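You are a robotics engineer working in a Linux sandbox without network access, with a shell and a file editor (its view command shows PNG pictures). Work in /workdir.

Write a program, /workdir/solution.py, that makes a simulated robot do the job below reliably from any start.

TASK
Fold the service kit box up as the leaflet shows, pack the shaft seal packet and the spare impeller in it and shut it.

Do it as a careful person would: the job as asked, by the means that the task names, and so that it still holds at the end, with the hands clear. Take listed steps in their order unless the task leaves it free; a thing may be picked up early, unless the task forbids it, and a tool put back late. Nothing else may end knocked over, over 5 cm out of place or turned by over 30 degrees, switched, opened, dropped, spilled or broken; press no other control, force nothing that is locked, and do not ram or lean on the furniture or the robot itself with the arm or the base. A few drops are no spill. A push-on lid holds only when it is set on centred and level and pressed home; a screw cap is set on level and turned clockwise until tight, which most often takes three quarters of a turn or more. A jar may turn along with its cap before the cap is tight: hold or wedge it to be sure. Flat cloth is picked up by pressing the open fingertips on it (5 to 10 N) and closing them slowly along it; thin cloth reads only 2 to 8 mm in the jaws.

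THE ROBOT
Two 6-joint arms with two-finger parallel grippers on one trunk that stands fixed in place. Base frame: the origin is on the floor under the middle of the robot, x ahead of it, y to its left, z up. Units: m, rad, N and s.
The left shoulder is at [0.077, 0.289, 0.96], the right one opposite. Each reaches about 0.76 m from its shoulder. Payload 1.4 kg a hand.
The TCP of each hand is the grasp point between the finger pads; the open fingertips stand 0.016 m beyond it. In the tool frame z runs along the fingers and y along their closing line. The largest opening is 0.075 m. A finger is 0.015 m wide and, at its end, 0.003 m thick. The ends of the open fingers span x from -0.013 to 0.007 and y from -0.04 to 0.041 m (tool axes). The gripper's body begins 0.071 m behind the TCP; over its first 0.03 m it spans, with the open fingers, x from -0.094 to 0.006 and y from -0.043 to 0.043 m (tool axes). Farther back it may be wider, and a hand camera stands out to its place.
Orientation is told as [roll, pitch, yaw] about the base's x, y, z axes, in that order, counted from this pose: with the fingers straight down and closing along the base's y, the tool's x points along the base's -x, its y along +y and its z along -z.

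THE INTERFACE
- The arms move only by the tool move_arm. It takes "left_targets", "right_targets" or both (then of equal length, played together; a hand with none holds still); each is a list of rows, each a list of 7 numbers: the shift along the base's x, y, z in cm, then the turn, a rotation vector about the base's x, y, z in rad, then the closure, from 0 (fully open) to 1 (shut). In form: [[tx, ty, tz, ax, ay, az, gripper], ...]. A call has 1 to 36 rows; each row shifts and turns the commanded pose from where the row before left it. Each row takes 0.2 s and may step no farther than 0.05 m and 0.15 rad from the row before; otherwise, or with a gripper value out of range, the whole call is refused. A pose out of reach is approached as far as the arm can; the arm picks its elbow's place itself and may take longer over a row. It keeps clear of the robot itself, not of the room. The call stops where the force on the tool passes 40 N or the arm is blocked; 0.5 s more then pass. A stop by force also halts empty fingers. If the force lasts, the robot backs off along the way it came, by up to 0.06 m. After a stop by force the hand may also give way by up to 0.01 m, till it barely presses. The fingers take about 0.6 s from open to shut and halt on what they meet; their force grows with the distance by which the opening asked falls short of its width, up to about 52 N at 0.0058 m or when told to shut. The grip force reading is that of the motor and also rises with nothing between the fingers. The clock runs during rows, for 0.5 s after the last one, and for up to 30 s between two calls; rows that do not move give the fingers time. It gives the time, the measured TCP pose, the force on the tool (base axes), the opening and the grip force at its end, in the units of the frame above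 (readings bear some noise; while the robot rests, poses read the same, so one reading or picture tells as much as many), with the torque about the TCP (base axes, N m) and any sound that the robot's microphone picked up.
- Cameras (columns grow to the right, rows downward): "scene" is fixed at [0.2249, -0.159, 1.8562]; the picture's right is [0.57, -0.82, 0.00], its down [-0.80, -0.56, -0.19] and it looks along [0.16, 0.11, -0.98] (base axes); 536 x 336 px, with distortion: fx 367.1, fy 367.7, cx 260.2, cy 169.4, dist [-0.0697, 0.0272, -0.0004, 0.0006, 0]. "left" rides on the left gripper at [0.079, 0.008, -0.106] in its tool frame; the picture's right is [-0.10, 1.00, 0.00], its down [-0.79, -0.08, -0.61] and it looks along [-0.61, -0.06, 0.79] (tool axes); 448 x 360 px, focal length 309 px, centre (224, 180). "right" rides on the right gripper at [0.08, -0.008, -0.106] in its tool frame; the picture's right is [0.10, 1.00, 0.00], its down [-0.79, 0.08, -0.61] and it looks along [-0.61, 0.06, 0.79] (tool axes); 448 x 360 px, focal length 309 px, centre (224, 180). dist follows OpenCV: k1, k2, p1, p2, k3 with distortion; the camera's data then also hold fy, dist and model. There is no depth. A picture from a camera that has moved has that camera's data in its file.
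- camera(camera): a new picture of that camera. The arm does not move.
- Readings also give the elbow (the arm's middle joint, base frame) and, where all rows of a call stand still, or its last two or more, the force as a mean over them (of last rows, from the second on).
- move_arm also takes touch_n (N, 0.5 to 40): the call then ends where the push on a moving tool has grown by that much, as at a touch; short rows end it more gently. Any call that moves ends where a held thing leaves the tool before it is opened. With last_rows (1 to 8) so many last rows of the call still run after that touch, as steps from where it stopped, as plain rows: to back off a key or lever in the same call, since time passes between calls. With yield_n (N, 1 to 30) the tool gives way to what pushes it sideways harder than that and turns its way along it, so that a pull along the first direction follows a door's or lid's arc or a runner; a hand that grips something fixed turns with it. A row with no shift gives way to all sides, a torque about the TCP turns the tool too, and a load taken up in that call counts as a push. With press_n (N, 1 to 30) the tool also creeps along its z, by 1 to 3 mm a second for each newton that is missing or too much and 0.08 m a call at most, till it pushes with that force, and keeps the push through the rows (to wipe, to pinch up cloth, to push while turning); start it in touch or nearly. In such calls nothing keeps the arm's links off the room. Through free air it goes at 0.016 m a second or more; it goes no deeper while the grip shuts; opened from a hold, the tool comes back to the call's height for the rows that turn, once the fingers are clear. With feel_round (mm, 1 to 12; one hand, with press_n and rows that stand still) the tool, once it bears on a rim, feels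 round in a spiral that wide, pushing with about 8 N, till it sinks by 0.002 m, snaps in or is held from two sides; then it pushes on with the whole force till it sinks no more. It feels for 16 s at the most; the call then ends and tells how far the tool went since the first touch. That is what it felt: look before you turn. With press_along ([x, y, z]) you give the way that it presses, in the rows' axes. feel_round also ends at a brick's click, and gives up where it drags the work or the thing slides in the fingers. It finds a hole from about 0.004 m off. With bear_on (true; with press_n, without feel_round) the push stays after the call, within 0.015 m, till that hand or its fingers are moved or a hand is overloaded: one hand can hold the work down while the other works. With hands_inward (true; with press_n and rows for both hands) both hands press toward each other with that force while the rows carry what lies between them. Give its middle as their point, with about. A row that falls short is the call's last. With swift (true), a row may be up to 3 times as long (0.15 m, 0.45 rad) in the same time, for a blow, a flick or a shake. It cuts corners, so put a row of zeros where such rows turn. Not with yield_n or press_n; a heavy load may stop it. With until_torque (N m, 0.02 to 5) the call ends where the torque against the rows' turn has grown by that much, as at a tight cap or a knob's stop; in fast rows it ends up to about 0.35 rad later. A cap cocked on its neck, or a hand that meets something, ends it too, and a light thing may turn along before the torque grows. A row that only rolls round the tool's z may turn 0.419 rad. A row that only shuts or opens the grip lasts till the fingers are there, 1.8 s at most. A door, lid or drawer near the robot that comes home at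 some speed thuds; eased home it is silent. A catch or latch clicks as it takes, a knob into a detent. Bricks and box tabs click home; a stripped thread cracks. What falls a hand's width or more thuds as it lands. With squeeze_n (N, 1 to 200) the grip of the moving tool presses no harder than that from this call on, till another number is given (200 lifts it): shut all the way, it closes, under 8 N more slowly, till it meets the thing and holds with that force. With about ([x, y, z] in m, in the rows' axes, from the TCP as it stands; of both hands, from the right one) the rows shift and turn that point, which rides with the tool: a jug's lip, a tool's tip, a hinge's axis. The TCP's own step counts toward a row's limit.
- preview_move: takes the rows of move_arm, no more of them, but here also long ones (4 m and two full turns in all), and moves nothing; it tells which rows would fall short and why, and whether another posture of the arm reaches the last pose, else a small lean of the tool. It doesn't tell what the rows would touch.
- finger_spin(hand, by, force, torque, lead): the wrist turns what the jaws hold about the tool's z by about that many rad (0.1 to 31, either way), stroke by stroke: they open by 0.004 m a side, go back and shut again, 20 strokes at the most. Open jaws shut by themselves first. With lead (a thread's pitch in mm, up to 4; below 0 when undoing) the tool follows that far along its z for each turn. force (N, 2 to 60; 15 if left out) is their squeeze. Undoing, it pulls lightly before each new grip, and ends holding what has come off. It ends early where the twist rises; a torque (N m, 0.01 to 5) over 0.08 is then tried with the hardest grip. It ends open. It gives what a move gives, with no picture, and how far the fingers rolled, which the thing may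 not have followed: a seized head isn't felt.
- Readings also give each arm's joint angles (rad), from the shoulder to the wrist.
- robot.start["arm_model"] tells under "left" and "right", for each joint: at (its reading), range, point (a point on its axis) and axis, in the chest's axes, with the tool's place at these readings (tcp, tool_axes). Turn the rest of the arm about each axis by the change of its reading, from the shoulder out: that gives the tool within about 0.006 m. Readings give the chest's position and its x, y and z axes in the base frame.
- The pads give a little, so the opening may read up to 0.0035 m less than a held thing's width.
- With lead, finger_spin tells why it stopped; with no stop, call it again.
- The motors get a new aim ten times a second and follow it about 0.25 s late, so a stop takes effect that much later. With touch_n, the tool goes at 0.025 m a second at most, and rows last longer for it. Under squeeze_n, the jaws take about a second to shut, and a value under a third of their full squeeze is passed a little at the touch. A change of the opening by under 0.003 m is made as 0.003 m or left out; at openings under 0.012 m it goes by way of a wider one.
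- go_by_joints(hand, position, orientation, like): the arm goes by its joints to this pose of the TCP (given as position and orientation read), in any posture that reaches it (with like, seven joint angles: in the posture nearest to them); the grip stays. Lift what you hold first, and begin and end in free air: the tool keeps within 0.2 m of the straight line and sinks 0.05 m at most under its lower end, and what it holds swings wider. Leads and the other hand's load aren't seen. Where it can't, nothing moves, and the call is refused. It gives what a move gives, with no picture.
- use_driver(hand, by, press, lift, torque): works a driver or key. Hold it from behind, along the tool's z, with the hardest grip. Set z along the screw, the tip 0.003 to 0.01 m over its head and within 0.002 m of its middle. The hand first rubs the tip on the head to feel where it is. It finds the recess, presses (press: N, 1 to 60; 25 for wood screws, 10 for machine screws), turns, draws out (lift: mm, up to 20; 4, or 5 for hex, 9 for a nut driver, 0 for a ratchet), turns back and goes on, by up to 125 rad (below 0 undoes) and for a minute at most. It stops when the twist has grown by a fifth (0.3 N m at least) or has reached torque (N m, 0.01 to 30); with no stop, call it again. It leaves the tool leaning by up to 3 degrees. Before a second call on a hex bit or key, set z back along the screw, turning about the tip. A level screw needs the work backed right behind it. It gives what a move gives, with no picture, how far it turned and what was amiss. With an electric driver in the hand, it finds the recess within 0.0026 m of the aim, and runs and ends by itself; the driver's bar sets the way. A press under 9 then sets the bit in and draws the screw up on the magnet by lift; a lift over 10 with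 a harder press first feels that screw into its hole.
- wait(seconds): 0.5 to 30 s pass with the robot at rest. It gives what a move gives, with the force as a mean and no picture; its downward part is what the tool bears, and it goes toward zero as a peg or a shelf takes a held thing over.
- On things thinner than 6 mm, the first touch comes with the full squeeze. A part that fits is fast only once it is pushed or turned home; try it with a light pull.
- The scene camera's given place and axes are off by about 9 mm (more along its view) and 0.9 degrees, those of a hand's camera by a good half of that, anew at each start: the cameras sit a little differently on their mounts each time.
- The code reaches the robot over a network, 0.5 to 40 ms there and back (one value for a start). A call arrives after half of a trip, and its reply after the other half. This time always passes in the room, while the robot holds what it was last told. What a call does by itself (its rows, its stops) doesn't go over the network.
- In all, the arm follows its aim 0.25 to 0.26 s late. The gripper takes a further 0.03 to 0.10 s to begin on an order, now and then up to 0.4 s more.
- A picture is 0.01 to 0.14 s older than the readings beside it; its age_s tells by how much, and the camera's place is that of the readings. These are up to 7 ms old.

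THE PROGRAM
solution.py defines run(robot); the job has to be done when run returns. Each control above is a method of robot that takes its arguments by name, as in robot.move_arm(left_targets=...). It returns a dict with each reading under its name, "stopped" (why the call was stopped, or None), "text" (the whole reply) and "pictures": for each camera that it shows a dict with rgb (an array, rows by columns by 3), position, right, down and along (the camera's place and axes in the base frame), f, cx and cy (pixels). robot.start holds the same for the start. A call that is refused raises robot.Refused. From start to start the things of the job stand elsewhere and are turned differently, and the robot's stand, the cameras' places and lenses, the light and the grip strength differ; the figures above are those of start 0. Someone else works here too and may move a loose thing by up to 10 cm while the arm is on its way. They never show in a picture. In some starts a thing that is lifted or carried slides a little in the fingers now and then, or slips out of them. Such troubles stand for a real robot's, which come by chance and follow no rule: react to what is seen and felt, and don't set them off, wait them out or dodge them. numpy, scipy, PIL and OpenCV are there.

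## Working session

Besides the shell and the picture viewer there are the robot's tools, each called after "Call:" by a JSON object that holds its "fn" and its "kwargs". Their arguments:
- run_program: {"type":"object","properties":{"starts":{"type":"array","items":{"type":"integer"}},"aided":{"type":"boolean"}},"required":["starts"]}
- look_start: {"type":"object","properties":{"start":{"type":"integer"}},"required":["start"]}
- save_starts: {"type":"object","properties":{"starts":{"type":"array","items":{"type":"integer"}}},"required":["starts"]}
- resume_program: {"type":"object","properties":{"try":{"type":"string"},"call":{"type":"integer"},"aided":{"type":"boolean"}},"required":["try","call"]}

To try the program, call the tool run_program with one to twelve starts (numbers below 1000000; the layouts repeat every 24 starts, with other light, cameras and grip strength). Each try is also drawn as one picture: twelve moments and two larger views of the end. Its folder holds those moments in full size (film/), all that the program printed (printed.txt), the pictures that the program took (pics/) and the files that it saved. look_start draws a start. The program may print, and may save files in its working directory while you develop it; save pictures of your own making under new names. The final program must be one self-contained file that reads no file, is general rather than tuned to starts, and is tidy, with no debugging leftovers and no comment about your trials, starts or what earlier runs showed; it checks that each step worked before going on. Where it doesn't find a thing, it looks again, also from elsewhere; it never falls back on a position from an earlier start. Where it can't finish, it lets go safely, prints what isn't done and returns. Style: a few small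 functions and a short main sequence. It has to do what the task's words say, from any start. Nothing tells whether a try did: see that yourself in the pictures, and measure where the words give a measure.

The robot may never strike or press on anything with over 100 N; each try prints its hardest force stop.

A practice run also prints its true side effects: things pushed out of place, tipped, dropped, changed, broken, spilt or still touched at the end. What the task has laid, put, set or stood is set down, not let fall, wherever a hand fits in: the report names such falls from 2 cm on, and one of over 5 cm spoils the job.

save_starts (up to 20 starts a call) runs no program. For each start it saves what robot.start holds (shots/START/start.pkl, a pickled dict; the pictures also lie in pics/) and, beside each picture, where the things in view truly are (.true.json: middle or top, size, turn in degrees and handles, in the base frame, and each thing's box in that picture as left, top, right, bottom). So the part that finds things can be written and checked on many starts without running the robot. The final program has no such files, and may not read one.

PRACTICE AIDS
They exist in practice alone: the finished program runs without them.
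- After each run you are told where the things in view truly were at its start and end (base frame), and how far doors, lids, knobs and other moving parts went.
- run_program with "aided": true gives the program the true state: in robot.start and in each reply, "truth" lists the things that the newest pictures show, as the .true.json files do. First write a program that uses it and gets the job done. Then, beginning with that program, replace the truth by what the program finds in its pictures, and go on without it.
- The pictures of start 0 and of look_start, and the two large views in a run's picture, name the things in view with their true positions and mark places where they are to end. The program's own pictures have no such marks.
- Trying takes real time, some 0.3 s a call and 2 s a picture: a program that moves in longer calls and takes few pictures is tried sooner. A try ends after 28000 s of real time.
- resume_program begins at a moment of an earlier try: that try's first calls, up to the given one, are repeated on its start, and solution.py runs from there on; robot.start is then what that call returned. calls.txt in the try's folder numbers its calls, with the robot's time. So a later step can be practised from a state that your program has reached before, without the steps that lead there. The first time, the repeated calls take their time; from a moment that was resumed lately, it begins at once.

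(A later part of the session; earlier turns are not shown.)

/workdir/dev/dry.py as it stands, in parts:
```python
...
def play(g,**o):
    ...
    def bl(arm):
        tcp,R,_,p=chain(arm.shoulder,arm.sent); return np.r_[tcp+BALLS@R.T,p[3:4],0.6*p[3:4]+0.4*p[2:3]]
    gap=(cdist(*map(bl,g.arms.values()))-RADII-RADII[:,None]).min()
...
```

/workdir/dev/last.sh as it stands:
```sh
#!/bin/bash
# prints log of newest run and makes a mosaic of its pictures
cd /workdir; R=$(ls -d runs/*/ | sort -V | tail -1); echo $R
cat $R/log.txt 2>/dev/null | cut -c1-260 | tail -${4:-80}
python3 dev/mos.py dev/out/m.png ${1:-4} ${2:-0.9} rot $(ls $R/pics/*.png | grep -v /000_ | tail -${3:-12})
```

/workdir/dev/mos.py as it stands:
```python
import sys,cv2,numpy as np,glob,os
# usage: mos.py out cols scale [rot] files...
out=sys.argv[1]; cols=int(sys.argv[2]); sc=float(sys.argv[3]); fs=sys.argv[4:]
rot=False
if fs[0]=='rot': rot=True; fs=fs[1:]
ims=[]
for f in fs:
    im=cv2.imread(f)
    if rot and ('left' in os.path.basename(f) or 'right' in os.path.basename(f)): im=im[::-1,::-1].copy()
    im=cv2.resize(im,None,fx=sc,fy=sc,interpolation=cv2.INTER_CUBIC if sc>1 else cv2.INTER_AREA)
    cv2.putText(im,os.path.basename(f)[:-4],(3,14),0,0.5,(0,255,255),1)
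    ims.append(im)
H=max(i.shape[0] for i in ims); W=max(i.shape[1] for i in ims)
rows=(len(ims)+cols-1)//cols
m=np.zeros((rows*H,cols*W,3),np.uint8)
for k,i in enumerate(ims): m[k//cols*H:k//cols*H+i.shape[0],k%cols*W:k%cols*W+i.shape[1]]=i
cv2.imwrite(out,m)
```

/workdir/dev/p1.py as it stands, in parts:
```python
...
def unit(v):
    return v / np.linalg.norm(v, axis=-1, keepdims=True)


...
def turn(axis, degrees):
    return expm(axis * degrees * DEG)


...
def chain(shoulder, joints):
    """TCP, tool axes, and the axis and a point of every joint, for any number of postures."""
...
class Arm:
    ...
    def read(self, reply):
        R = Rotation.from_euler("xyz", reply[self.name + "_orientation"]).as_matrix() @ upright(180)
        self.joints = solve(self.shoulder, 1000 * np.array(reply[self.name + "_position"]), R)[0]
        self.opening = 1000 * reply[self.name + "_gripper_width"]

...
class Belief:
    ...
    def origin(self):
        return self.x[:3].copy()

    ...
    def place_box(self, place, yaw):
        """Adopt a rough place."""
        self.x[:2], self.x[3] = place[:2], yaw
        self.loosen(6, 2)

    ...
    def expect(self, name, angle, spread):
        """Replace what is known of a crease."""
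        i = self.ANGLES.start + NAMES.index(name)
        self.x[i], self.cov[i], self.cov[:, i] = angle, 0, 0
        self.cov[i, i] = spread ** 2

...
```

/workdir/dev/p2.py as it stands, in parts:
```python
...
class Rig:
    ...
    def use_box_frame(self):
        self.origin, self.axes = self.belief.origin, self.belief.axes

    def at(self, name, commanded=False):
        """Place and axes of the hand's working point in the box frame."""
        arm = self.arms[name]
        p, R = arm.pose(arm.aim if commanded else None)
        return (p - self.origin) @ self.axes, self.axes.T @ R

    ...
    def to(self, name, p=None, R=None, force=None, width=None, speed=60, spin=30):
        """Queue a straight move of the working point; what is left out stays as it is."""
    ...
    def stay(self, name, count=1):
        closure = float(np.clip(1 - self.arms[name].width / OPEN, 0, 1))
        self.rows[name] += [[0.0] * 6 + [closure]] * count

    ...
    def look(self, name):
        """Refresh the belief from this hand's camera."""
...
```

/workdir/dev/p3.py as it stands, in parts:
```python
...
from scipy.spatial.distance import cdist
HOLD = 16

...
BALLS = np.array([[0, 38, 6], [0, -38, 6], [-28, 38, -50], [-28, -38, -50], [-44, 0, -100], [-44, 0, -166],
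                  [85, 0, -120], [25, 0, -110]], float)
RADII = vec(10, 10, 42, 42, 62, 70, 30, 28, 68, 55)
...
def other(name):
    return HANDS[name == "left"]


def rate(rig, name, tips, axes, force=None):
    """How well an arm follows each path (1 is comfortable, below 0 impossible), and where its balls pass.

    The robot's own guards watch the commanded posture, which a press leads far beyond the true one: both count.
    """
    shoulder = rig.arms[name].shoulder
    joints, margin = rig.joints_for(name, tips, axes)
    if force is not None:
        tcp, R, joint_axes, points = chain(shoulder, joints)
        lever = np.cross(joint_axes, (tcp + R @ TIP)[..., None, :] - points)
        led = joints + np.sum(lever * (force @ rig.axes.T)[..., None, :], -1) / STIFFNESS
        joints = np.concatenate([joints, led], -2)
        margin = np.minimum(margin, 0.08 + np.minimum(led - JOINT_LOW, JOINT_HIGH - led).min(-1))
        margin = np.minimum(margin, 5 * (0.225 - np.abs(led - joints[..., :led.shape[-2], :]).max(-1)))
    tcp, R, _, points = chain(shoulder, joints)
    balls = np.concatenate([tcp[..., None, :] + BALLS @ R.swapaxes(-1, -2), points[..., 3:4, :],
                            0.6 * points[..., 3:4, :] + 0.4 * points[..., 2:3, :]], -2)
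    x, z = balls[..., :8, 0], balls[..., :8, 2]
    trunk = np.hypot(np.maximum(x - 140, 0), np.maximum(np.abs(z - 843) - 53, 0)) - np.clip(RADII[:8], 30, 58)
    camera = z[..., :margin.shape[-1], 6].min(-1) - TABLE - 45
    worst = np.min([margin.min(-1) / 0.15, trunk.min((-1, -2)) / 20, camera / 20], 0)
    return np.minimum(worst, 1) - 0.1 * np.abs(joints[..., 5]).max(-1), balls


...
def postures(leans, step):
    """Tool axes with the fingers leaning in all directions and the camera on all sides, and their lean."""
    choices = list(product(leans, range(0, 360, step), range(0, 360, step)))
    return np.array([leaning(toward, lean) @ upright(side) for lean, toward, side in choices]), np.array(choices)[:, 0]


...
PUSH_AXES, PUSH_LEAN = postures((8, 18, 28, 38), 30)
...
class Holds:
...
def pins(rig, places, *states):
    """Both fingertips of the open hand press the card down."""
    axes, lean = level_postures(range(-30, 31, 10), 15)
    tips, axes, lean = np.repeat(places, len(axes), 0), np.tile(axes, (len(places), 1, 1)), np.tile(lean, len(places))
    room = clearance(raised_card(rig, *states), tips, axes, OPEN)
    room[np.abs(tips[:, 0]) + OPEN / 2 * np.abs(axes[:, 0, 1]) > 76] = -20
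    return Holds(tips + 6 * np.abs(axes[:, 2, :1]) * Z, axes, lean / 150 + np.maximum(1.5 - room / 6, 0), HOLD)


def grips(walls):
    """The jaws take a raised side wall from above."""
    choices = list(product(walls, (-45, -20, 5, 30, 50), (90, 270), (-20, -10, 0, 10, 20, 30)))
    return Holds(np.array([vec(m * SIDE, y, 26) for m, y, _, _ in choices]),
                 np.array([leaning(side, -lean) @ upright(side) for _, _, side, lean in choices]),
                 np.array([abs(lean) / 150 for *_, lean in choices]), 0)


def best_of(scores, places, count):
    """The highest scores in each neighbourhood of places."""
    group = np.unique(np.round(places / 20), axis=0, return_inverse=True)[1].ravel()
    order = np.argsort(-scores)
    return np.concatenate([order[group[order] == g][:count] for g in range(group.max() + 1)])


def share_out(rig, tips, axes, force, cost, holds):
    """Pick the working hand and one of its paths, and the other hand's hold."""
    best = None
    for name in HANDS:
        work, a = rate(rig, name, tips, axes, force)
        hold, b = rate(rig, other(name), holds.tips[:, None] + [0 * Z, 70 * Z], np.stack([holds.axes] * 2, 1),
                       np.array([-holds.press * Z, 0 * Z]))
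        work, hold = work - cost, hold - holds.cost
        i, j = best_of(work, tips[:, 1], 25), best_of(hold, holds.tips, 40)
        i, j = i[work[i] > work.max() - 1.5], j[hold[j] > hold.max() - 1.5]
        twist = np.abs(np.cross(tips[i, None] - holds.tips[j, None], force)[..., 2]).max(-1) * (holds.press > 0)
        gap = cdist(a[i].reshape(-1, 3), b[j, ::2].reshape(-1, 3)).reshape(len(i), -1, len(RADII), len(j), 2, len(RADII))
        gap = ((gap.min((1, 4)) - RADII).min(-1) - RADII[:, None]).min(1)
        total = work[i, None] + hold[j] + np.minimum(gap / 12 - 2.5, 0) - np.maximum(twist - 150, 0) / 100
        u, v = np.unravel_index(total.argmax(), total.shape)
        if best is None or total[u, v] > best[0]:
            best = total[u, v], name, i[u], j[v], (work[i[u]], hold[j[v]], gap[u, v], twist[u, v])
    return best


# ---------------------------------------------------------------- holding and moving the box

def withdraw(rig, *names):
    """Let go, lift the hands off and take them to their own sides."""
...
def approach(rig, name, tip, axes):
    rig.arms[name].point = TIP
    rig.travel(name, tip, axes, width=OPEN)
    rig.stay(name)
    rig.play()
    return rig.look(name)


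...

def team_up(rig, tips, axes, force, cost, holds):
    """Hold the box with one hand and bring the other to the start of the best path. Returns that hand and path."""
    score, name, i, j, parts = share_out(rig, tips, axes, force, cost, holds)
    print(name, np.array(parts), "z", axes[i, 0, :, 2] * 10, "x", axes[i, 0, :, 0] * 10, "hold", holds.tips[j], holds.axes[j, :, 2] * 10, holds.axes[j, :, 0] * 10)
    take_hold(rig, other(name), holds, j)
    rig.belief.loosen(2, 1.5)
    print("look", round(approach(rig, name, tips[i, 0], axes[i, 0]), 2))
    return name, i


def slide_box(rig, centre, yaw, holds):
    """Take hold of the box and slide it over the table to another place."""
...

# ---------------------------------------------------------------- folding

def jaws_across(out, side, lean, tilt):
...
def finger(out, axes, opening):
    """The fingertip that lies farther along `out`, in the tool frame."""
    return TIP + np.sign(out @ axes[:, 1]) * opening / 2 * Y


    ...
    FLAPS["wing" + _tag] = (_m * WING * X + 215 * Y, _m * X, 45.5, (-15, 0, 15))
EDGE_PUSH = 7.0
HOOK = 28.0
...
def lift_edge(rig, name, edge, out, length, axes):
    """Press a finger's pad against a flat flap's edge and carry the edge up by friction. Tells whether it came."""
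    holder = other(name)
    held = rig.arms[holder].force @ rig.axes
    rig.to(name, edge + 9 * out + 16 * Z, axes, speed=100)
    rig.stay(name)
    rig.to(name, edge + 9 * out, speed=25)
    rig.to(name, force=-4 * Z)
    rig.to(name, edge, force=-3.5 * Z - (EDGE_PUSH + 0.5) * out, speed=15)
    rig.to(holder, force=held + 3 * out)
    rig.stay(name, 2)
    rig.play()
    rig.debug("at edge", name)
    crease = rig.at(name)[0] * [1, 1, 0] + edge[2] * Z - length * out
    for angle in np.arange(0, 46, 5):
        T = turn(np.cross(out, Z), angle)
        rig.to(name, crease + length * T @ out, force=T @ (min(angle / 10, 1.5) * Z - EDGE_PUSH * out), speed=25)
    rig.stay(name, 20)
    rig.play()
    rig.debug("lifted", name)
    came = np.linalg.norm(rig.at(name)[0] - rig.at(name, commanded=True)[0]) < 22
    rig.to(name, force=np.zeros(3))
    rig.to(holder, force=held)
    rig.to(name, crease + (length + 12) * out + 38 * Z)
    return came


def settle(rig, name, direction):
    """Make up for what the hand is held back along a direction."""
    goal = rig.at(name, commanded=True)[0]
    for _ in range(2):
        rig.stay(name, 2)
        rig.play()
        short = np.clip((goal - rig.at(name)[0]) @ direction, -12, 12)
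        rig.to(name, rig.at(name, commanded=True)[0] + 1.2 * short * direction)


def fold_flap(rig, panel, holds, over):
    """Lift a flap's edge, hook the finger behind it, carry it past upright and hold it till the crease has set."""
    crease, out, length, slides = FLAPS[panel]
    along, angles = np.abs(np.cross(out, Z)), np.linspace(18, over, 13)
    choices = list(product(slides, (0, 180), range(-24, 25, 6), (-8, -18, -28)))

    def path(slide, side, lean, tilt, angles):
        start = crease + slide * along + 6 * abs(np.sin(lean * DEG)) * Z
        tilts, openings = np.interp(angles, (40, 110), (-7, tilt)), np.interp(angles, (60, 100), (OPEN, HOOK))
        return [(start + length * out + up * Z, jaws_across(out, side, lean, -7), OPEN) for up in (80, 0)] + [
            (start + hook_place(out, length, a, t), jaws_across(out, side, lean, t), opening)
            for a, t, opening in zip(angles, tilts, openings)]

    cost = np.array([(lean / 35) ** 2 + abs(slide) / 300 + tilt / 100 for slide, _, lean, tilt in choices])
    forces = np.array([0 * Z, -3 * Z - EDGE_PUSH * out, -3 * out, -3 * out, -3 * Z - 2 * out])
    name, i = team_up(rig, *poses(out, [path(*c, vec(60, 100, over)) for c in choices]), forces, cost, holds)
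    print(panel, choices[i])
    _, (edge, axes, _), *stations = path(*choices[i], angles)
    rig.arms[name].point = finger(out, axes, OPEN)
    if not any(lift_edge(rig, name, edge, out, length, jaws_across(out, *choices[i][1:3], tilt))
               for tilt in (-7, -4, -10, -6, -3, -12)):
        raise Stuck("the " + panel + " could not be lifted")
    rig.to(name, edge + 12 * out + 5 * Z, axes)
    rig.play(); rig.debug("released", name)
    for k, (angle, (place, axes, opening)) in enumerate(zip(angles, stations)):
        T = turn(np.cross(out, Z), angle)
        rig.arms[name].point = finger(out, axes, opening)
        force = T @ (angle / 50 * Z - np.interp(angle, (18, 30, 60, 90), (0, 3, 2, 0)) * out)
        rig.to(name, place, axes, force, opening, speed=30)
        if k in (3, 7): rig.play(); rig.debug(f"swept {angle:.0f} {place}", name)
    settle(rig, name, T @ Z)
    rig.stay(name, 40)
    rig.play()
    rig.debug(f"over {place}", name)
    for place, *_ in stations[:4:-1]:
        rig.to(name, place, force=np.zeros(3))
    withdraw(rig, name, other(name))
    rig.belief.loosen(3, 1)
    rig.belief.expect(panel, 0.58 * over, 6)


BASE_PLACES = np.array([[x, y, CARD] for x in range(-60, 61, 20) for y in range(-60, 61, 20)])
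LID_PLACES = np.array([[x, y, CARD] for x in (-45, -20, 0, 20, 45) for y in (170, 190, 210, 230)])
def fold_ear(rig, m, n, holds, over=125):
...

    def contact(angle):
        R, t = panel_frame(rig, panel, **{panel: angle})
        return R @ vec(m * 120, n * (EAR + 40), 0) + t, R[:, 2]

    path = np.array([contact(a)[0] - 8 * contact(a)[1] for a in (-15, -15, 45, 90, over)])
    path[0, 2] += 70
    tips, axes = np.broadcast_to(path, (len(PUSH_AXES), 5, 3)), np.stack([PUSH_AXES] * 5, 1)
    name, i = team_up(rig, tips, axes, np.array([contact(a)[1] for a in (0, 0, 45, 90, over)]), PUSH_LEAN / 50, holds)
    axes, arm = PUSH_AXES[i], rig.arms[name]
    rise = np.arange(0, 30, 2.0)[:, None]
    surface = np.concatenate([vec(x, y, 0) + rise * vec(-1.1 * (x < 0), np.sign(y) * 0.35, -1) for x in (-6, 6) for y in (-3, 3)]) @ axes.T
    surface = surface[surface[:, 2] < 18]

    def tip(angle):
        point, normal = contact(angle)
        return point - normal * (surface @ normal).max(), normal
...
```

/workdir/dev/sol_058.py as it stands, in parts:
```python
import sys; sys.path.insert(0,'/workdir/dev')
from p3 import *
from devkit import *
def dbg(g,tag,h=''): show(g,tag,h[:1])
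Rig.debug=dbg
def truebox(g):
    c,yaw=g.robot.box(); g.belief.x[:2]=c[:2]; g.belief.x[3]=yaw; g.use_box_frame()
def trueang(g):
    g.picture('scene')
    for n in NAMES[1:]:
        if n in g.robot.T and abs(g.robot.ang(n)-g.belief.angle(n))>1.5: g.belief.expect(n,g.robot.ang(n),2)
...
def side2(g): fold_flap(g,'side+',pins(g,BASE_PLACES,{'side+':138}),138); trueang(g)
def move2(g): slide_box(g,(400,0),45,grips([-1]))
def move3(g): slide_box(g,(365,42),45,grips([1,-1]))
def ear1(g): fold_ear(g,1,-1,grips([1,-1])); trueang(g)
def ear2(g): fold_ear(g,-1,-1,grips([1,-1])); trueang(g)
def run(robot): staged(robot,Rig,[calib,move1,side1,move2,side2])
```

```bash
cd /workdir; dev/last.sh 4 0.9 12 120 2>&1 | grep -v '^    \|^  File\|stops so far.: [0-9]*.\]'
```

```text
runs/060_start21/
resume (np.float64(0.0005999999999999339), '/workdir/dev/ck/055_start21_move1.key')
-6 -5 7.5 1 a6.8 [ 2.  -0.6  7.5] P[ 7.4 -0.4  2.2] rest 0.7 [432.  67.]
-6 -5 7.5 2.6 a7.7 [1.6 0.2 8.1] P[ 7.6 -0.5  2.2] rest 0.6 [433.  67.]
-18 -9 7.5 1 a6.3 [ 1.7 -0.1  7.4] P[ 7.1 -0.2  0.9] rest 0.9 [433.  67.]
-18 -9 7.5 2.6 a7.3 [2.4 0.1 7.9] P[ 7.5 -0.2  1.1] rest 0.2 [433.  67.]
-6 -5 9 1 a7.6 [ 2.7 -0.6  8.2] P[ 8.9 -0.3  1.5] rest 0.4 [433.  67.]
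-6 -5 9 2.6 a6.3 [ 2.6 -0.4  6.8] P[ 9.  -0.2  1.5] rest 0.3 [433.  67.]
-18 -9 9 1 a5.1 [2.4 0.1 6.6] P[ 8.3 -0.4  1. ] rest 0.9 [434.  67.]
-18 -9 9 2.6 a6.0 [ 2.3 -0.1  7. ] P[ 8.9 -0.2  0.8] rest 1.0 [434.  67.]
   ! 72 ['stopped in row 16 (right hand): the arm was blocked (hand on something outside); the commanded pose is now the measured one']
-6 -5 10.5 1 STUCK : stopped in row 16 (right hand): the arm was bloc rest 1.0 [435.  68.]
   ! 75 ['right hand out of reach, approached as far as the arm can: row 3 (row 3: the arm would meet the other arm; short by 0.004 m and 0.0 rad)', 'stopped in row 4 (right hand): the arm was blocked (hand on something outside); the commanded pose is now the 
-6 -5 10.5 2.6 STUCK : stopped in row 4 (right hand): the arm was block rest 1.1 [435.  68.]
-18 -9 10.5 1 a1.3 [2.7 0.7 1.9] P[ 8.5 -0.4 -0.2] rest 1.3 [435.  68.]
-18 -9 10.5 2.6 a0.8 [ 4.5 -1.1  1.8] P[ 8.7  0.9 -2. ] rest 1.2 [435.  68.]
   ! 84 ['right hand out of reach, approached as far as the arm can: row 3 (row 3: the arm would meet the other arm; short by 0.012 m and 0.035 rad)']
-6 -5 12 1 a1.2 [ 3.1 -0.2  0.7] P[ 9.1 -1.8  4.9] rest 1.3 [435.  68.]
-6 -5 12 2.6 a1.2 [ 3.1 -0.5  2.3] P[ 9.4 -0.2 -1. ] rest 1.1 [435.  68.]
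-18 -9 12 1 a1.0 [ 3.5 -0.6  2.1] P[ 9.2  2.5 -6.9] rest 1.1 [435.  68.]
-18 -9 12 2.6 a1.1 [ 3.4 -0.3  1.9] P[ 9.3  2.8 -7.5] rest 1.1 [435.  68.]
95 == test box[435  68 741] 32 t0 s-=1 | est[436.1  57.4 741.8  30.4] 
```

```bash
cd /workdir; cp dev/sol_058.py solution.py; rm -f dev/ck/059_* dev/ck/060_*; python3 - <<'E'
s=open('dev/p3.py').read()
i=s.index("    rig.to(name, edge, force=-3.5 * Z"); j=s.index("    rig.debug(\"lifted\", name)")
s=s[:i]+'''    rig.to(name, edge, force=-4 * Z - 6 * out, speed=15)
    rig.to(holder, force=held + 2 * out)
    rig.stay(name, 2)
    rig.play()
    rig.debug("at edge", name)
    crease = rig.at(name)[0] * [1, 1, 0] + edge[2] * Z - length * out
    rig.to(name, force=-2 * Z - EDGE_PUSH * out)
    rig.to(holder, force=held + (EDGE_PUSH - 4.5) * out)
    for angle in np.r_[0:24:1.5, 24:41:4]:
        T = turn(np.cross(out, Z), angle)
        rig.to(name, crease + length * T @ out, force=T @ (min(0.3 + angle / 5, 3) * Z - EDGE_PUSH * out))
        if angle in (12, 18, 24): rig.play(); rig.debug(f"up {angle}", name)
    rig.stay(name, 15)
    rig.play()
'''+s[j:]
s=s.replace("EDGE_PUSH = 7.0","EDGE_PUSH = 8.3").replace("HOLD = 16","HOLD = 18").replace("0.08 + np.minimum(led","0.03 + np.minimum(led").replace("5 * (0.225 -","5 * (0.25 -")
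open('dev/p3.py','w').write(s)
E
python3 dev/dry.py 055_start21_move1 side1 move2 side2
```

```text
right [  1.    0.9  11.7 166. ] z [ 1.2  2.1 -9.7] x [-0.3  9.8  2.1] hold [60. 20.  3.] [  0.   0. -10.] [-9.7  2.6  0. ]
look 1
side- (0, 0, -12, -28)
  GAP -4
  GAP -6
  GAP -6
  GAP -5
== side1 5.6
slide left 0.9737815443809958 [-86.5   5.   26. ]
look 1
== move2 0.0
left [  1.1   0.9   4.5 166. ] z [-1.2  0.  -9.9] x [ 0. 10. -0.] hold [-60.   60.    5.1] [ 3.4 -0.  -9.4] [-9.4  0.  -3.4]
look 1
side+ (40, 180, 0, -28)
  GAP 11
  GAP 9
  GAP 7
  GAP 2
== side2 3.0
```

```bash
cd /workdir; python3 - <<'E'
s=open('dev/p3.py').read()
s=s.replace('''# ---------------------------------------------------------------- folding
''','''DRAG_PLACES = np.array([[x, y, CARD] for x in (-60, 0, 60) for y in (-160, -105, -50, 0, 50, 105, 160, 240)]
                       + [[x, y, CARD] for x in (-112, 112) for y in (-50, 0, 50)])


def drag_blank(rig, centre, yaw, press=9):
    """Slide and turn the flat blank under the fingertips of both hands."""
    shift, twist = (vec(*centre, rig.origin[2]) - rig.origin) @ rig.axes, yaw - rig.belief.x[3]

    def moved(places, u):
        return places @ turn(Z, u * twist).T + u * shift

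    stages = [(0, 70), (0, 0), (0.5, 0), (1, 0), (1, 70)]
    axes, lean = postures((5, 15, 25), 45)
    tips = np.stack([moved(DRAG_PLACES, u) + up * Z for u, up in stages], 1)
    force = np.array([-press * Z * (up == 0) for _, up in stages])
    scores, balls, picks = [], [], []
    for name in HANDS:
        score, passed = rate(rig, name, *np.broadcast_arrays(tips[:, None], axes[:, None, :, 0])[:1],
                             np.broadcast_to(axes[:, None], (len(tips), len(axes), 5, 3, 3)), force)
        picks.append((score - lean / 100).argmax(1))
        scores.append((score - lean / 100).max(1))
        balls.append(passed[np.arange(len(tips)), picks[-1]])
    gap = (np.linalg.norm(balls[0][:, None, :, :, None] - balls[1][:, :, None], axis=-1) - RADII - RADII[:, None]).min((2, 3, 4))
    total = (scores[0][:, None] + scores[1] + np.minimum(gap / 12 - 3, 0)
             + np.minimum(cdist(DRAG_PLACES, DRAG_PLACES) / 300, 1))
    pair = np.unravel_index(total.argmax(), total.shape)
    print("drag", total[pair], DRAG_PLACES[list(pair)].ravel(), gap[pair])
    places = dict(zip(HANDS, DRAG_PLACES[list(pair)]))
    for name, i, pick in zip(HANDS, pair, picks):
        approach(rig, name, places[name] + 70 * Z, axes[pick[i]])
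    for name, place in places.items():
        rig.to(name, place + 14 * Z, width=1)
        rig.to(name, place, speed=25)
        rig.to(name, force=-press * Z)
    rig.play()
    before = np.array([rig.at(name)[0] for name in HANDS])
    count = int(max(np.linalg.norm(moved(p, 1) - p) for p in before) / 10) + 1
    for u in np.arange(1, count + 1) / count:
        for name, place in zip(HANDS, before):
            drag = 0.35 * press * unit(moved(place, u + 0.01) - moved(place, u) + 1e-9)
            rig.to(name, moved(place, u), force=drag - press * Z, speed=200)
    for name in HANDS:
        rig.stay(name, 2)
    rig.play()
    after = np.array([rig.at(name)[0] for name in HANDS])
    rig.debug(f"dragged {(after - moved(before, 1)).ravel()}")
    for name in HANDS:
        rig.to(name, force=-press * Z)
        rig.to(name, force=np.zeros(3))
        rig.to(name, rig.at(name, commanded=True)[0] + 70 * Z, speed=100)
        rig.to(name, width=OPEN)
        rig.stay(name, 4)
    rig.play()
    turned = np.angle(complex(*(after[0] - after[1])[:2]) / complex(*(before[0] - before[1])[:2]), deg=True)
    rig.belief.place_box(rig.origin + rig.axes @ (after - before @ turn(Z, turned).T).mean(0), rig.belief.x[3] + turned)
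    print("looks", [round(rig.look(name), 2) for name in HANDS])
    withdraw(rig, *HANDS)


# ---------------------------------------------------------------- folding
''')
s=s.replace('''rate(rig, name, *np.broadcast_arrays(tips[:, None], axes[:, None, :, 0])[:1],
                             np.broadcast_to(axes[:, None], (len(tips), len(axes), 5, 3, 3)), force)''','''rate(rig, name, np.repeat(tips[:, None], len(axes), 1),
                             np.broadcast_to(axes[:, None], (len(tips), len(axes), 5, 3, 3)), force)''')
s=s.replace("BASE_PLACES = np.array([[x, y, CARD] for x in range(-60, 61, 20) for y in range(-60, 61, 20)])","BASE_PLACES = np.array([[x, y, CARD] for x in range(-40, 41, 20) for y in range(-60, 61, 20)])")
s=s.replace("    room[np.abs(tips[:, 0]) + OPEN / 2 * np.abs(axes[:, 0, 1]) > 76] = -20\n","")
open('dev/p3.py','w').write(s)
E
cat > dev/scan.py <<'E'
"python3 dev/scan.py OP angles x,y,yaw ... : plan scores"
import sys; sys.path.insert(0,'/workdir/dev'); sys.path.insert(0,'/workdir')
import solution as S, p3, pickle
from solution import *
class Done(Exception): pass
def team(rig,tips,axes,force,cost,holds):
    r=share_out(rig,tips,axes,force,cost,holds); raise Done('%5.2f %s %s'%(r[0],r[1][0],np.array(r[4][:3]).round(1)))
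p3.team_up=team
g=pickle.load(open('/workdir/dev/ck/030_start21_calib.pkl','rb'))[0]
for kv in sys.argv[2].split(','):
    if '=' in kv: k,v=kv.split('='); g.belief.expect(k.replace('_',' '),float(v),1)
for p in sys.argv[3:]:
    x,y,yaw=map(float,p.split(',')); g.belief.x[:2]=x,y; g.belief.x[3]=yaw; g.use_box_frame(); o=[]
    for op in sys.argv[1].split(','):
        try: getattr(S,op)(g)
        except Done as e: o.append(str(e))
    print(p,*o,sep=' | ',flush=True)
E
(python3 dev/scan.py side1,side2 - 400,0,45 400,0,60 400,0,75 360,0,60 440,0,60 440,0,75 470,0,75 > dev/out/a.txt &  python3 dev/scan.py side1,side2 - 400,50,45 400,50,60 400,-50,60 400,-50,45 440,50,45 400,0,30 360,0,45 > dev/out/b.txt; wait); cat dev/out/a.txt dev/out/b.txt
```

```text
400,50,45 |  0.25 r [ 1.   0.8 13.7] | -0.35 l [1.  0.8 6.4]
400,50,60 |  0.64 r [ 0.9  0.8 18.8] |  0.36 l [ 1.   0.8 14.8]
400,-50,60 |  0.85 r [ 0.9  0.8 22.1] |  0.01 l [ 1.2  0.6 10.6]
400,-50,45 |  0.47 r [ 0.8  0.8 17.7] | -0.47 l [1.  0.8 4.5]
440,50,45 |  0.17 r [ 1.   0.8 11.5] | -0.45 l [1.1 0.8 3.7]
400,0,30 | -0.23 r [0.8 0.9 9. ] | -1.02 l [0.7 0.8 1.3]
360,0,45 |  0.41 r [ 0.8  0.8 17.7] |  0.10 l [1.1 0.8 9.7]
```

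```bash
cd /workdir; cat dev/out/a.txt; free -g | head -2; python3 dev/scan.py side1,side2 - 400,0,60 400,0,75 360,0,60 440,0,75
```

```text
               total        used        free      shared  buff/cache   available
Mem:               3           0           3           0           0           3
400,0,60 |  0.81 r [ 0.9  0.8 20.9] |  0.20 l [ 1.2  0.8 10.7]
400,0,75 |  0.77 r [ 0.8  0.8 21.8] |  0.51 l [ 1.1  0.8 15.6]
360,0,60 |  0.78 r [ 0.9  0.8 20.6] |  0.20 l [ 1.2  0.8 10.7]
440,0,75 |  0.89 r [ 1.   0.8 21.7] |  0.26 l [ 1.2  0.8 11.6]
```

```bash
cd /workdir; python3 - <<'E'
s=open('dev/p3.py').read()
s=s.replace("def rate(rig, name, tips, axes, force=None):","def rate(rig, name, tips, axes, force, opening=OPEN):")
i=s.index("    if force is not None:\n        tcp, R, joint_axes"); j=s.index("    x, z = balls[")
s=s[:i]+'''    tcp, R, joint_axes, points = chain(shoulder, joints)
    lever = np.cross(joint_axes, (tcp + R @ TIP)[..., None, :] - points)
    lag = np.sum(lever * (force @ rig.axes.T)[..., None, :], -1) / STIFFNESS
    margin = np.min([margin, 0.03 + np.minimum(joints + lag - JOINT_LOW, JOINT_HIGH - joints - lag).min(-1),
                     5 * (0.25 - np.abs(lag).max(-1))], 0)
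    joints = np.concatenate([joints, joints + lag], -2)
    tcp, R, _, points = chain(shoulder, joints)
    spread = np.tile(np.broadcast_to(opening / OPEN, len(force)), 2)[:, None, None] * Y + X + Z
    balls = np.concatenate([tcp[..., None, :] + spread * BALLS @ R.swapaxes(-1, -2), points[..., 3:4, :],
                            0.6 * points[..., 3:4, :] + 0.4 * points[..., 2:3, :]], -2)
'''+s[j:]
i=s.index("def share_out("); j=s.index("# ---------------------------------------------------------------- holding and moving")
s=s[:i]+'''def share_out(rig, tips, axes, force, opening, cost, holds):
    """Pick the working hand and one of its paths, and the other hand's hold."""
    best = (-np.inf,)
    for name in HANDS:
        work, a = rate(rig, name, tips, axes, force, opening)
        hold, b = rate(rig, other(name), holds.tips[:, None] + [0 * Z, 70 * Z], np.stack([holds.axes] * 2, 1),
                       np.array([-holds.press * Z, 0 * Z]))
        work, hold = work - cost, hold - holds.cost
        shortlist = best_of(hold, holds.tips, 30)
        for i in sorted(best_of(work, tips[:, 1], 20), key=lambda i: -work[i]):
            twist = np.abs(np.cross(tips[i] - holds.tips[shortlist, None], force)[..., 2]).max(-1) * (holds.press > 0)
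            total = work[i] + hold[shortlist] - np.maximum(twist - 170, 0) / 100
            j, total = shortlist[total > best[0]], total[total > best[0]]
            if len(j):
                gap = cdist(b[j, ::2].reshape(-1, 3), a[i].reshape(-1, 3)).reshape(len(j), 2, len(RADII), -1, len(RADII))
                gap = (gap.min((1, 3)) - RADII - RADII[:, None]).min((1, 2))
                total += np.minimum(gap / 12 - 2.5, 0)
                k = total.argmax()
                best = max(best, (total[k], name, i, j[k], (work[i], hold[j[k]], gap[k])))
    return best


'''+s[j:]
s=s.replace("def team_up(rig, tips, axes, force, cost, holds):","def team_up(rig, tips, axes, force, opening, cost, holds):").replace("share_out(rig, tips, axes, force, cost, holds)\n    print","share_out(rig, tips, axes, force, opening, cost, holds)\n    print")
s=s.replace("for c in choices]), forces, cost, holds)","for c in choices]), forces,\n                      vec(OPEN, OPEN, OPEN, HOOK, HOOK), cost, holds)")
s=s.replace("for a in (0, 0, 45, 90, over)]), PUSH_LEAN / 50, holds)","for a in (0, 0, 45, 90, over)]), 0, PUSH_LEAN / 50, holds)")
s=s.replace("np.broadcast_to(axes[:, None], (len(tips), len(axes), 5, 3, 3)), force)","np.broadcast_to(axes[:, None], (len(tips), len(axes), 5, 3, 3)), force, 0)")
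open('dev/p3.py','w').write(s)
s=open('dev/scan.py').read().replace("force,cost,holds","force,opening,cost,holds"); open('dev/scan.py','w').write(s)
s=open('dev/dry.py').read().replace("tcp+BALLS@R.T","tcp+BALLS*[1,arm.opening/75,1]@R.T"); open('dev/dry.py','w').write(s)
E
time python3 dev/scan.py side1,side2 - 400,0,60 400,0,75 400,0,45 440,0,75 440,40,60 400,40,70
```

```text
400,0,60 |  0.46 r [ 1.   0.7 14.5] | -0.24 l [1.2 0.8 3.2]
400,0,75 |  0.42 r [ 1.   0.7 14.8] | -0.15 l [1.  0.8 6.4]
400,0,45 |  0.51 r [ 1.   0.8 14.4] | -0.66 l [0.7 0.8 3.6]
440,0,75 |  0.62 r [ 1.   0.8 16.4] | -0.22 l [1.  0.8 5.7]
440,40,60 |  0.96 r [ 0.9  0.8 20.6] | -0.15 l [0.9 0.8 7.4]
400,40,70 |  0.59 r [ 0.8  0.6 20.4] |  0.02 l [0.9 0.8 9.3]
real	0m15.699s
user	0m14.468s
sys	0m0.305s
```

```bash
cd /workdir; python3 - <<'E'
s=open('solution.py').read()
s=s.replace("def move2(g): slide_box(g,(400,0),45,grips([-1]))","def move2(g): drag_blank(g,(425,30),62)").replace("[calib,move1,side1,move2,side2]","[calib,move1,move2,side1,side2]")
open('solution.py','w').write(s)
E
python3 dev/dry.py 055_start21_move1 move2 side1 side2
```

```text
drag 2.8491497752970747 [  60.  160.    3.  -60. -105.    3.] 129.54916287423555
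looks [1, 1]
== move2 0.6
right [0.8 0.9 8.3] z [ 1.2  2.1 -9.7] x [-0.3  9.8  2.1] hold [40. 60.  4.] [-1.7  0.4 -9.8] [-9.5  2.5  1.7]
look 1
side- (40, 0, -12, -28)
  GAP -6
  GAP -3
  GAP -1
  GAP 1
  GAP 4
== side1 2.0
left [ 0.9  0.8 -6.1] z [-1.2 -3.1 -9.4] x [-0.4  9.5 -3.1] hold [-40.  20.   6.] [ 5.  -0.  -8.7] [-8.7  0.  -5. ]
look 1
side+ (20, 180, -18, -28)
  GAP 15
  GAP 13
  GAP 8Traceback (most recent call last):
  File "/workdir/dev/dry.py", line 25, in <module>
    t=time.time(); getattr(S,n)(g); print('==',n,round(time.time()-t,1))
                   ~~~~~~~~~~~~^^^
  File "/workdir/solution.py", line 19, in side2
    def side2(g): fold_flap(g,'side+',pins(g,BASE_PLACES,{'side+':138}),138); trueang(g)
                  ~~~~~~~~~^^^^^^^^^^^^^^^^^^^^^^^^^^^^^^^^^^^^^^^^^^^^^^^^^
  File "/workdir/dev/p3.py", line 399, in fold_flap
    rig.to(name, place, force=np.zeros(3))
    ~~~~~~^^^^^^^^^^^^^^^^^^^^^^^^^^^^^^^^
  File "/workdir/dev/p2.py", line 42, in to
    self.rows[name].append(arm.row(
                           ~~~~~~~^
        self.origin + self.axes @ (p0 + u * shift), self.axes @ expm(u * rotation) @ R0,
        ^^^^^^^^^^^^^^^^^^^^^^^^^^^^^^^^^^^^^^^^^^^^^^^^^^^^^^^^^^^^^^^^^^^^^^^^^^^^^^^^
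        self.axes @ (force0 + u * more), width0 if width is None else width0 + u * (width - width0)))
        ^^^^^^^^^^^^^^^^^^^^^^^^^^^^^^^^^^^^^^^^^^^^^^^^^^^^^^^^^^^^^^^^^^^^^^^^^^^^^^^^^^^^^^^^^^^^
  File "/workdir/dev/p1.py", line 290, in row
    raise Stuck(f"a pose is out of the {self.name} arm's reach")
p1.Stuck: a pose is out of the left arm's reach
```

```bash
cd /workdir; python3 - <<'E'
s=open('dev/p3.py').read()
s=s.replace('''    for place, *_ in stations[:4:-1]:
        rig.to(name, place, force=np.zeros(3))''','''    for place, axes, _ in stations[:4:-1]:
        rig.to(name, place, axes, force=np.zeros(3))''')
open('dev/p3.py','w').write(s)
E
python3 dev/dry.py 055_start21_move1 move2 side1 side2 | tail -3
```

```text
  GAP 13
  GAP 8
== side2 0.7
```

Call:
{"fn": "resume_program", "kwargs": {"try": "055_start21", "call": 41, "aided": true}}

```text
start 21: the program ran to its end; ended at 210 s after 54 calls; force stops 0; side effects: none; picture: runs/061_start21/film.png
truly, at the start (base frame, m): service kit box middle [0.501, 0.055, 0.741], turned 19.0 degrees; shaft seal packet middle [0.767, -0.179, 0.749], turned -83.0 degrees; service kit box inside top [0.5, 0.056, 0.743], turned 19.0 degrees; spare impeller middle [0.632, -0.221, 0.748], turned -42.0 degrees; service kit box lid flap middle [0.407, 0.334, 0.741], turned to 0.0 degrees (shut 90.0, open 0.0); service kit box left front ear middle [0.426, -0.079, 0.741], turned to -0.0 degrees (shut 90.0, open 0.0); service kit box lid middle [0.436, 0.245, 0.741], turned to 0.0 degrees (shut 90.0, open 0.0); service kit box left side middle [0.393, 0.018, 0.741], turned to -0.0 degrees (shut 90.0, open 0.0); service kit box left lid wing middle [0.339, 0.216, 0.741], turned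 to 0.0 degrees (shut 90.0, open 0.0); service kit box right lid wing middle [0.532, 0.281, 0.741], turned to 0.0 degrees (shut 90.0, open 0.0); service kit box inner wall middle [0.552, -0.1, 0.741], turned to -0.0 degrees (shut 90.0, open 0.0); service kit box wall top middle [0.543, -0.072, 0.741], turned to -0.0 degrees (shut 90.0, open 0.0); service kit box front wall middle [0.534, -0.043, 0.741], turned to -0.0 degrees (shut 90.0, open 0.0); service kit box left back ear middle [0.361, 0.116, 0.741], turned to 0.0 degrees (shut 90.0, open 0.0); service kit box back wall middle [0.468, 0.152, 0.741], turned to -0.0 degrees (shut 90.0, open 0.0); service kit box right back ear middle [0.575, 0.188, 0.741], turned to 0.0 degrees (shut 90.0, open 0.0)
truly, at the end (base frame, m): service kit box middle [0.431, 0.058, 0.741], turned 54.0 degrees; shaft seal packet middle [0.767, -0.179, 0.749], turned -83.0 degrees; service kit box inside top [0.43, 0.059, 0.743], turned 54.0 degrees; spare impeller middle [0.632, -0.221, 0.748], turned -42.0 degrees; service kit box right lid wing middle [0.325, 0.26, 0.742], turned to 0.5 degrees (shut 90.0, open 0.0); service kit box lid flap middle [0.192, 0.23, 0.742], turned to 0.3 degrees (shut 90.0, open 0.0); service kit box right back ear middle [0.402, 0.192, 0.767], turned to -1.4 degrees (shut 90.0, open 0.0); service kit box lid middle [0.268, 0.176, 0.742], turned to -0.0 degrees (shut 90.0, open 0.0); service kit box back wall middle [0.348, 0.118, 0.742], turned to 0.0 degrees (shut 90.0, open 0.0); service kit box left lid wing middle [0.206, 0.095, 0.742], turned to 0.4 degrees (shut 90.0, open 0.0); service kit box right side middle [0.485, 0.132, 0.768], turned to 79.7 degrees (shut 90.0, open 0.0); service kit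 box left front ear middle [0.449, -0.093, 0.747], turned to 0.0 degrees (shut 90.0, open 0.0); service kit box left side middle [0.365, -0.033, 0.747], turned to 11.0 degrees (shut 90.0, open 0.0); service kit box left back ear middle [0.282, 0.027, 0.747], turned to 0.1 degrees (shut 90.0, open 0.0); service kit box right front ear middle [0.568, 0.072, 0.767], turned to -1.3 degrees (shut 90.0, open 0.0); service kit box front wall middle [0.515, -0.003, 0.742], turned to 0.1 degrees (shut 90.0, open 0.0)
truly, parts that move: service kit box lid flap turns from 90 (shut) to 0 (open) degrees: 0 at the start, 0 to 0.3 on the way, 0.3 at the end; service kit box left front ear turns from 90 (shut) to 0 (open) degrees: -0 at the start, -0 to -0 on the way, 0 at the end; service kit box lid turns from 90 (shut) to 0 (open) degrees: 0 at the start, -0.1 to 0 on the way, -0 at the end; service kit box left side turns from 90 (shut) to 0 (open) degrees: -0 at the start, -0 to 29.4 on the way, 11 at the end; service kit box left lid wing turns from 90 (shut) to 0 (open) degrees: 0 at the start, 0 to 0.4 on the way, 0.4 at the end; service kit box right lid wing turns from 90 (shut) to 0 (open) degrees: 0 at the start, 0 to 0.6 on the way, 0.5 at the end; service kit box inner wall turns from 90 (shut) to 0 (open) degrees: -0 at the start, -0 to -0 on the way, -0 at the end; service kit box wall top turns from 90 (shut) to 0 (open) degrees: -0 at the start, -0 to 0.2 on the way, 0.2 at the end
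```

```bash
cd /workdir; sed -i 's/^cat \$R\/log.txt 2>\/dev\/null | cut/cat $R\/log.txt 2>\/dev\/null | grep -v "^    \\|^  File\\|^resume\\|^Traceback\\|stops so far.: [0-9]*.\\]" | cut/' dev/last.sh; dev/last.sh 4 0.9 12 120
```

```text
runs/061_start21/
drag 2.8491497752970747 [  60.  160.    3.  -60. -105.    3.] 129.54916287423555
47 dragged [11.2 -5.9  1.6 -7.6 -1.1 -0.1] box[426  47 742] 54 t0
looks [np.float64(0.98), np.float64(0.99)]
53 == move2 box[426  47 742] 54 t0 | est[432.2  36.1 744.3  53.5] 
right [ 1.   0.8 16.5] z [ 1.2  2.1 -9.7] x [-0.3  9.8  2.1] hold [40. 20.  4.] [-1.7  0.4 -9.8] [-9.5  2.5  1.7]
56 hold 0.84 l:40,21,2 P0,1,-17 w75.0 g0
look 0.97
side- (0, 0, -12, -28)
59 at edge r:-137,-1,1 P6,0,-4 w75.0 g0
60 up 12.0 r:-135,-1,9 P9,1,0 w75.0 g0 s-=7
61 up 18.0 r:-135,-1,12 P8,1,-0 w75.0 g0 s-=9
62 up 24.0 r:-134,-1,15 P8,0,1 w75.0 g1 s-=13
63 lifted r:-131,-2,24 P8,0,-0 w75.0 g0 s-=23
64 released r:-152,0,5 P0,-0,0 w75.0 g0 s-=7
65 swept 48 [-120.9    0.    26.3] r:-134,-1,17 P4,0,1 w75.0 g0 s-=18
66 swept 88 [-89.4   0.   43.2] r:-127,0,27 P8,1,2 w42.9 g3 s-=29
70 over [-57.4   0.   31. ] r:-121,5,1 P18,5,-14 w28.3 g7 box[433  59 741] 53 t0 s-=5
74 == side1 box[433  58 741] 53 t0 s-=11 | est[431.6  38.8 743.9  53.6] s-=11
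left [0.9 0.8 4. ] z [-1.2 -3.1 -9.4] x [-0.4  9.5 -3.1] hold [-40. -40.   4.] [ 0.4  1.7 -9.8] [2.5 9.5 1.7]
77 hold 0.96 r:-42,-40,0 P0,-0,-17 w74.9 g0
look 0.97
side+ (-20, 180, -18, -28)
80 at edge l:136,-20,1 P-6,0,-3 w75.0 g0
81 up 12.0 l:135,-20,10 P-9,0,3 w75.0 g0 s+=9
82 up 18.0 l:134,-19,14 P-9,1,3 w75.0 g0 s+=14
83 up 24.0 l:133,-17,16 P-10,1,4 w75.0 g0 s+=16
84 lifted l:129,-17,25 P-10,1,3 w75.0 g0 s+=26
85 released l:152,-22,10 P0,0,0 w75.0 g0 s+=9
86 swept 48 [120.9 -20.   26.9] l:131,-18,20 P-4,1,2 w75.0 g1 s+=28
87 swept 88 [ 89.4 -20.   43.8] l:105,-19,43 P-4,-1,0 w55.3 g2 s+=59
91 over [ 57.4 -20.   31.6] l:63,-22,27 P-4,-0,-2 w27.9 g1 be+=-2 s+=135 fe+=-2
95 == side2 box[431  58 741] 54 t0 s-=11 s+=80 | est[436.8  47.9 744.2  52.6] s-=10 s+=80
```

```bash
cd /workdir; python3 - <<'E'
s=open('dev/p3.py').read()
s=s.replace("np.r_[0:24:1.5, 24:41:4]","np.r_[0:21:1.5, 21:40:3]").replace("min(0.3 + angle / 5, 3) * Z","min(0.3 + angle / 4.5, 3.7) * Z").replace("        if angle in (12, 18, 24): rig.play(); rig.debug(f\"up {angle}\", name)\n","")
i=s.index("def settle("); j=s.index("def fold_flap(")
s=s[:i]+s[j:]
i=s.index("    for k, (angle, (place, axes, opening)) in enumerate(zip(angles, stations)):"); j=s.index("    rig.stay(name, 40)")
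s=s[:i]+'''    tangential = 4.0
    for k, (angle, (place, axes, opening)) in enumerate([*zip(angles, stations)] + [(over, stations[-1])] * 4):
        T = turn(np.cross(out, Z), angle)
        rig.arms[name].point = finger(out, axes, opening)
        force = tangential * Z - np.interp(angle, (40, 90), (4, 0)) * out
        rig.to(name, place, axes, T @ force * (k > 0), opening, speed=30)
        if k and k % 2 == 0:
            rig.stay(name)
            rig.play()
            tangential = np.clip(tangential + (place - rig.at(name)[0]) @ T @ Z / 8, 1, 8)
            rig.debug(f"swept {angle:.0f} {place} {tangential:.1f}", name)
'''+s[j:]
s=s.replace("np.linspace(18, over, 13)","np.linspace(15, over, 13)")
open('dev/p3.py','w').write(s)
s=open('solution.py').read()
s=s.replace("move2,side1,side2]","move2,side1,side2,move3,ear1,ear2]").replace("(365,42),45","(375,60),55")
open('solution.py','w').write(s)
E
rm dev/ck/061_start21_side*; python3 dev/dry.py 061_start21_move2 side1 side2 move3 ear1 ear2 | grep -v GAP
```

```text
right [ 1.   0.8 16.5] z [ 1.2  2.1 -9.7] x [-0.3  9.8  2.1] hold [40. 20.  4.] [-1.7  0.4 -9.8] [-9.5  2.5  1.7]
look 1
side- (0, 0, -12, -28)
== side1 2.2
left [ 1.1  0.8 -0.3] z [-1.2  0.  -9.9] x [ 0. 10. -0.] hold [-40.  60.   6.] [ 5.  -0.  -8.7] [-8.7  0.  -5. ]
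look 1
side+ (40, 180, 0, -28)
== side2 0.9
slide left 0.9809397825609335 [86.5  5.  26. ]
look 1
== move3 0.1
left [ 0.7  0.9 43.4] z [-1.2 -0.7 -9.9] x [-8.6 -5.   1.4] hold [-86.5  50.   26. ] [  0.   0. -10.] [ -0. -10.   0.]
look 1
== ear1 0.2
right [ 0.8  0.9 35.5] z [ 0.   1.4 -9.9] x [-8.7  5.   0.7] hold [86.5 50.  26. ] [-0.  -1.7 -9.8] [ 0.   9.8 -1.7]
look 1
== ear2 0.2
```

Call:
{"fn": "resume_program", "kwargs": {"try": "061_start21", "call": 53, "aided": true}}

```text
start 21: the program ran to its end; ended at 326 s after 83 calls; force stops 0; side effects: none; picture: runs/062_start21/film.png
truly, at the start (base frame, m): service kit box middle [0.501, 0.055, 0.741], turned 19.0 degrees; shaft seal packet middle [0.767, -0.179, 0.749], turned -83.0 degrees; service kit box inside top [0.5, 0.056, 0.743], turned 19.0 degrees; spare impeller middle [0.632, -0.221, 0.748], turned -42.0 degrees; service kit box lid flap middle [0.407, 0.334, 0.741], turned to 0.0 degrees (shut 90.0, open 0.0); service kit box left front ear middle [0.426, -0.079, 0.741], turned to -0.0 degrees (shut 90.0, open 0.0); service kit box lid middle [0.436, 0.245, 0.741], turned to 0.0 degrees (shut 90.0, open 0.0); service kit box left side middle [0.393, 0.018, 0.741], turned to -0.0 degrees (shut 90.0, open 0.0); service kit box left lid wing middle [0.339, 0.216, 0.741], turned to 0.0 degrees (shut 90.0, open 0.0); service kit box right lid wing middle [0.532, 0.281, 0.741], turned to 0.0 degrees (shut 90.0, open 0.0); service kit box inner wall middle [0.552, -0.1, 0.741], turned to -0.0 degrees (shut 90.0, open 0.0); service kit box wall top middle [0.543, -0.072, 0.741], turned to -0.0 degrees (shut 90.0, open 0.0); service kit box front wall middle [0.534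, -0.043, 0.741], turned to -0.0 degrees (shut 90.0, open 0.0); service kit box left back ear middle [0.361, 0.116, 0.741], turned to 0.0 degrees (shut 90.0, open 0.0); service kit box back wall middle [0.468, 0.152, 0.741], turned to -0.0 degrees (shut 90.0, open 0.0); service kit box right back ear middle [0.575, 0.188, 0.741], turned to 0.0 degrees (shut 90.0, open 0.0)
truly, at the end (base frame, m): service kit box middle [0.365, 0.07, 0.741], turned 56.0 degrees; shaft seal packet middle [0.767, -0.179, 0.749], turned -83.0 degrees; service kit box inside top [0.364, 0.071, 0.743], turned 56.0 degrees; spare impeller middle [0.632, -0.221, 0.748], turned -42.0 degrees; service kit box right lid wing middle [0.254, 0.27, 0.742], turned to 0.5 degrees (shut 90.0, open 0.0); service kit box right back ear middle [0.332, 0.203, 0.768], turned to -1.1 degrees (shut 90.0, open 0.0); service kit box lid middle [0.199, 0.184, 0.742], turned to -0.0 degrees (shut 90.0, open 0.0); service kit box lid flap middle [0.122, 0.236, 0.742], turned to 0.3 degrees (shut 90.0, open 0.0); service kit box right side middle [0.417, 0.145, 0.768], turned to 80.9 degrees (shut 90.0, open 0.0); service kit box back wall middle [0.28, 0.128, 0.742], turned to 0.0 degrees (shut 90.0, open 0.0); service kit box left back ear middle [0.229, 0.051, 0.767], turned to -0.7 degrees (shut 90.0, open 0.0); service kit box left lid wing middle [0.139, 0.101, 0.742], turned to 0.3 degrees (shut 90.0, open 0.0); service kit box left front ear middle [0.397, -0.03, 0.773], turned to 71.8 degrees (shut 90.0, open 0.0); service kit box left side middle [0.313, -0.006, 0.768], turned to 77.4 degrees (shut 90.0, open 0.0); service kit box right front ear middle [0.489, 0.077, 0.77], turned to 31.7 degrees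 (shut 90.0, open 0.0); service kit box inner wall middle [0.5, -0.022, 0.742], turned to -0.0 degrees (shut 90.0, open 0.0)
truly, parts that move: service kit box lid flap turns from 90 (shut) to 0 (open) degrees: 0 at the start, 0 to 0.3 on the way, 0.3 at the end; service kit box left front ear turns from 90 (shut) to 0 (open) degrees: -0 at the start, -2.6 to 122.1 on the way, 71.8 at the end; service kit box lid turns from 90 (shut) to 0 (open) degrees: 0 at the start, -0.2 to 0 on the way, -0 at the end; service kit box left side turns from 90 (shut) to 0 (open) degrees: -0 at the start, -0 to 135.7 on the way, 77.4 at the end; service kit box left lid wing turns from 90 (shut) to 0 (open) degrees: 0 at the start, 0 to 0.4 on the way, 0.3 at the end; service kit box right lid wing turns from 90 (shut) to 0 (open) degrees: 0 at the start, 0 to 0.6 on the way, 0.5 at the end; service kit box inner wall turns from 90 (shut) to 0 (open) degrees: -0 at the start, -0 to -0 on the way, -0 at the end; service kit box wall top turns from 90 (shut) to 0 (open) degrees: -0 at the start, -0 to 0.2 on the way, 0.2 at the end
```

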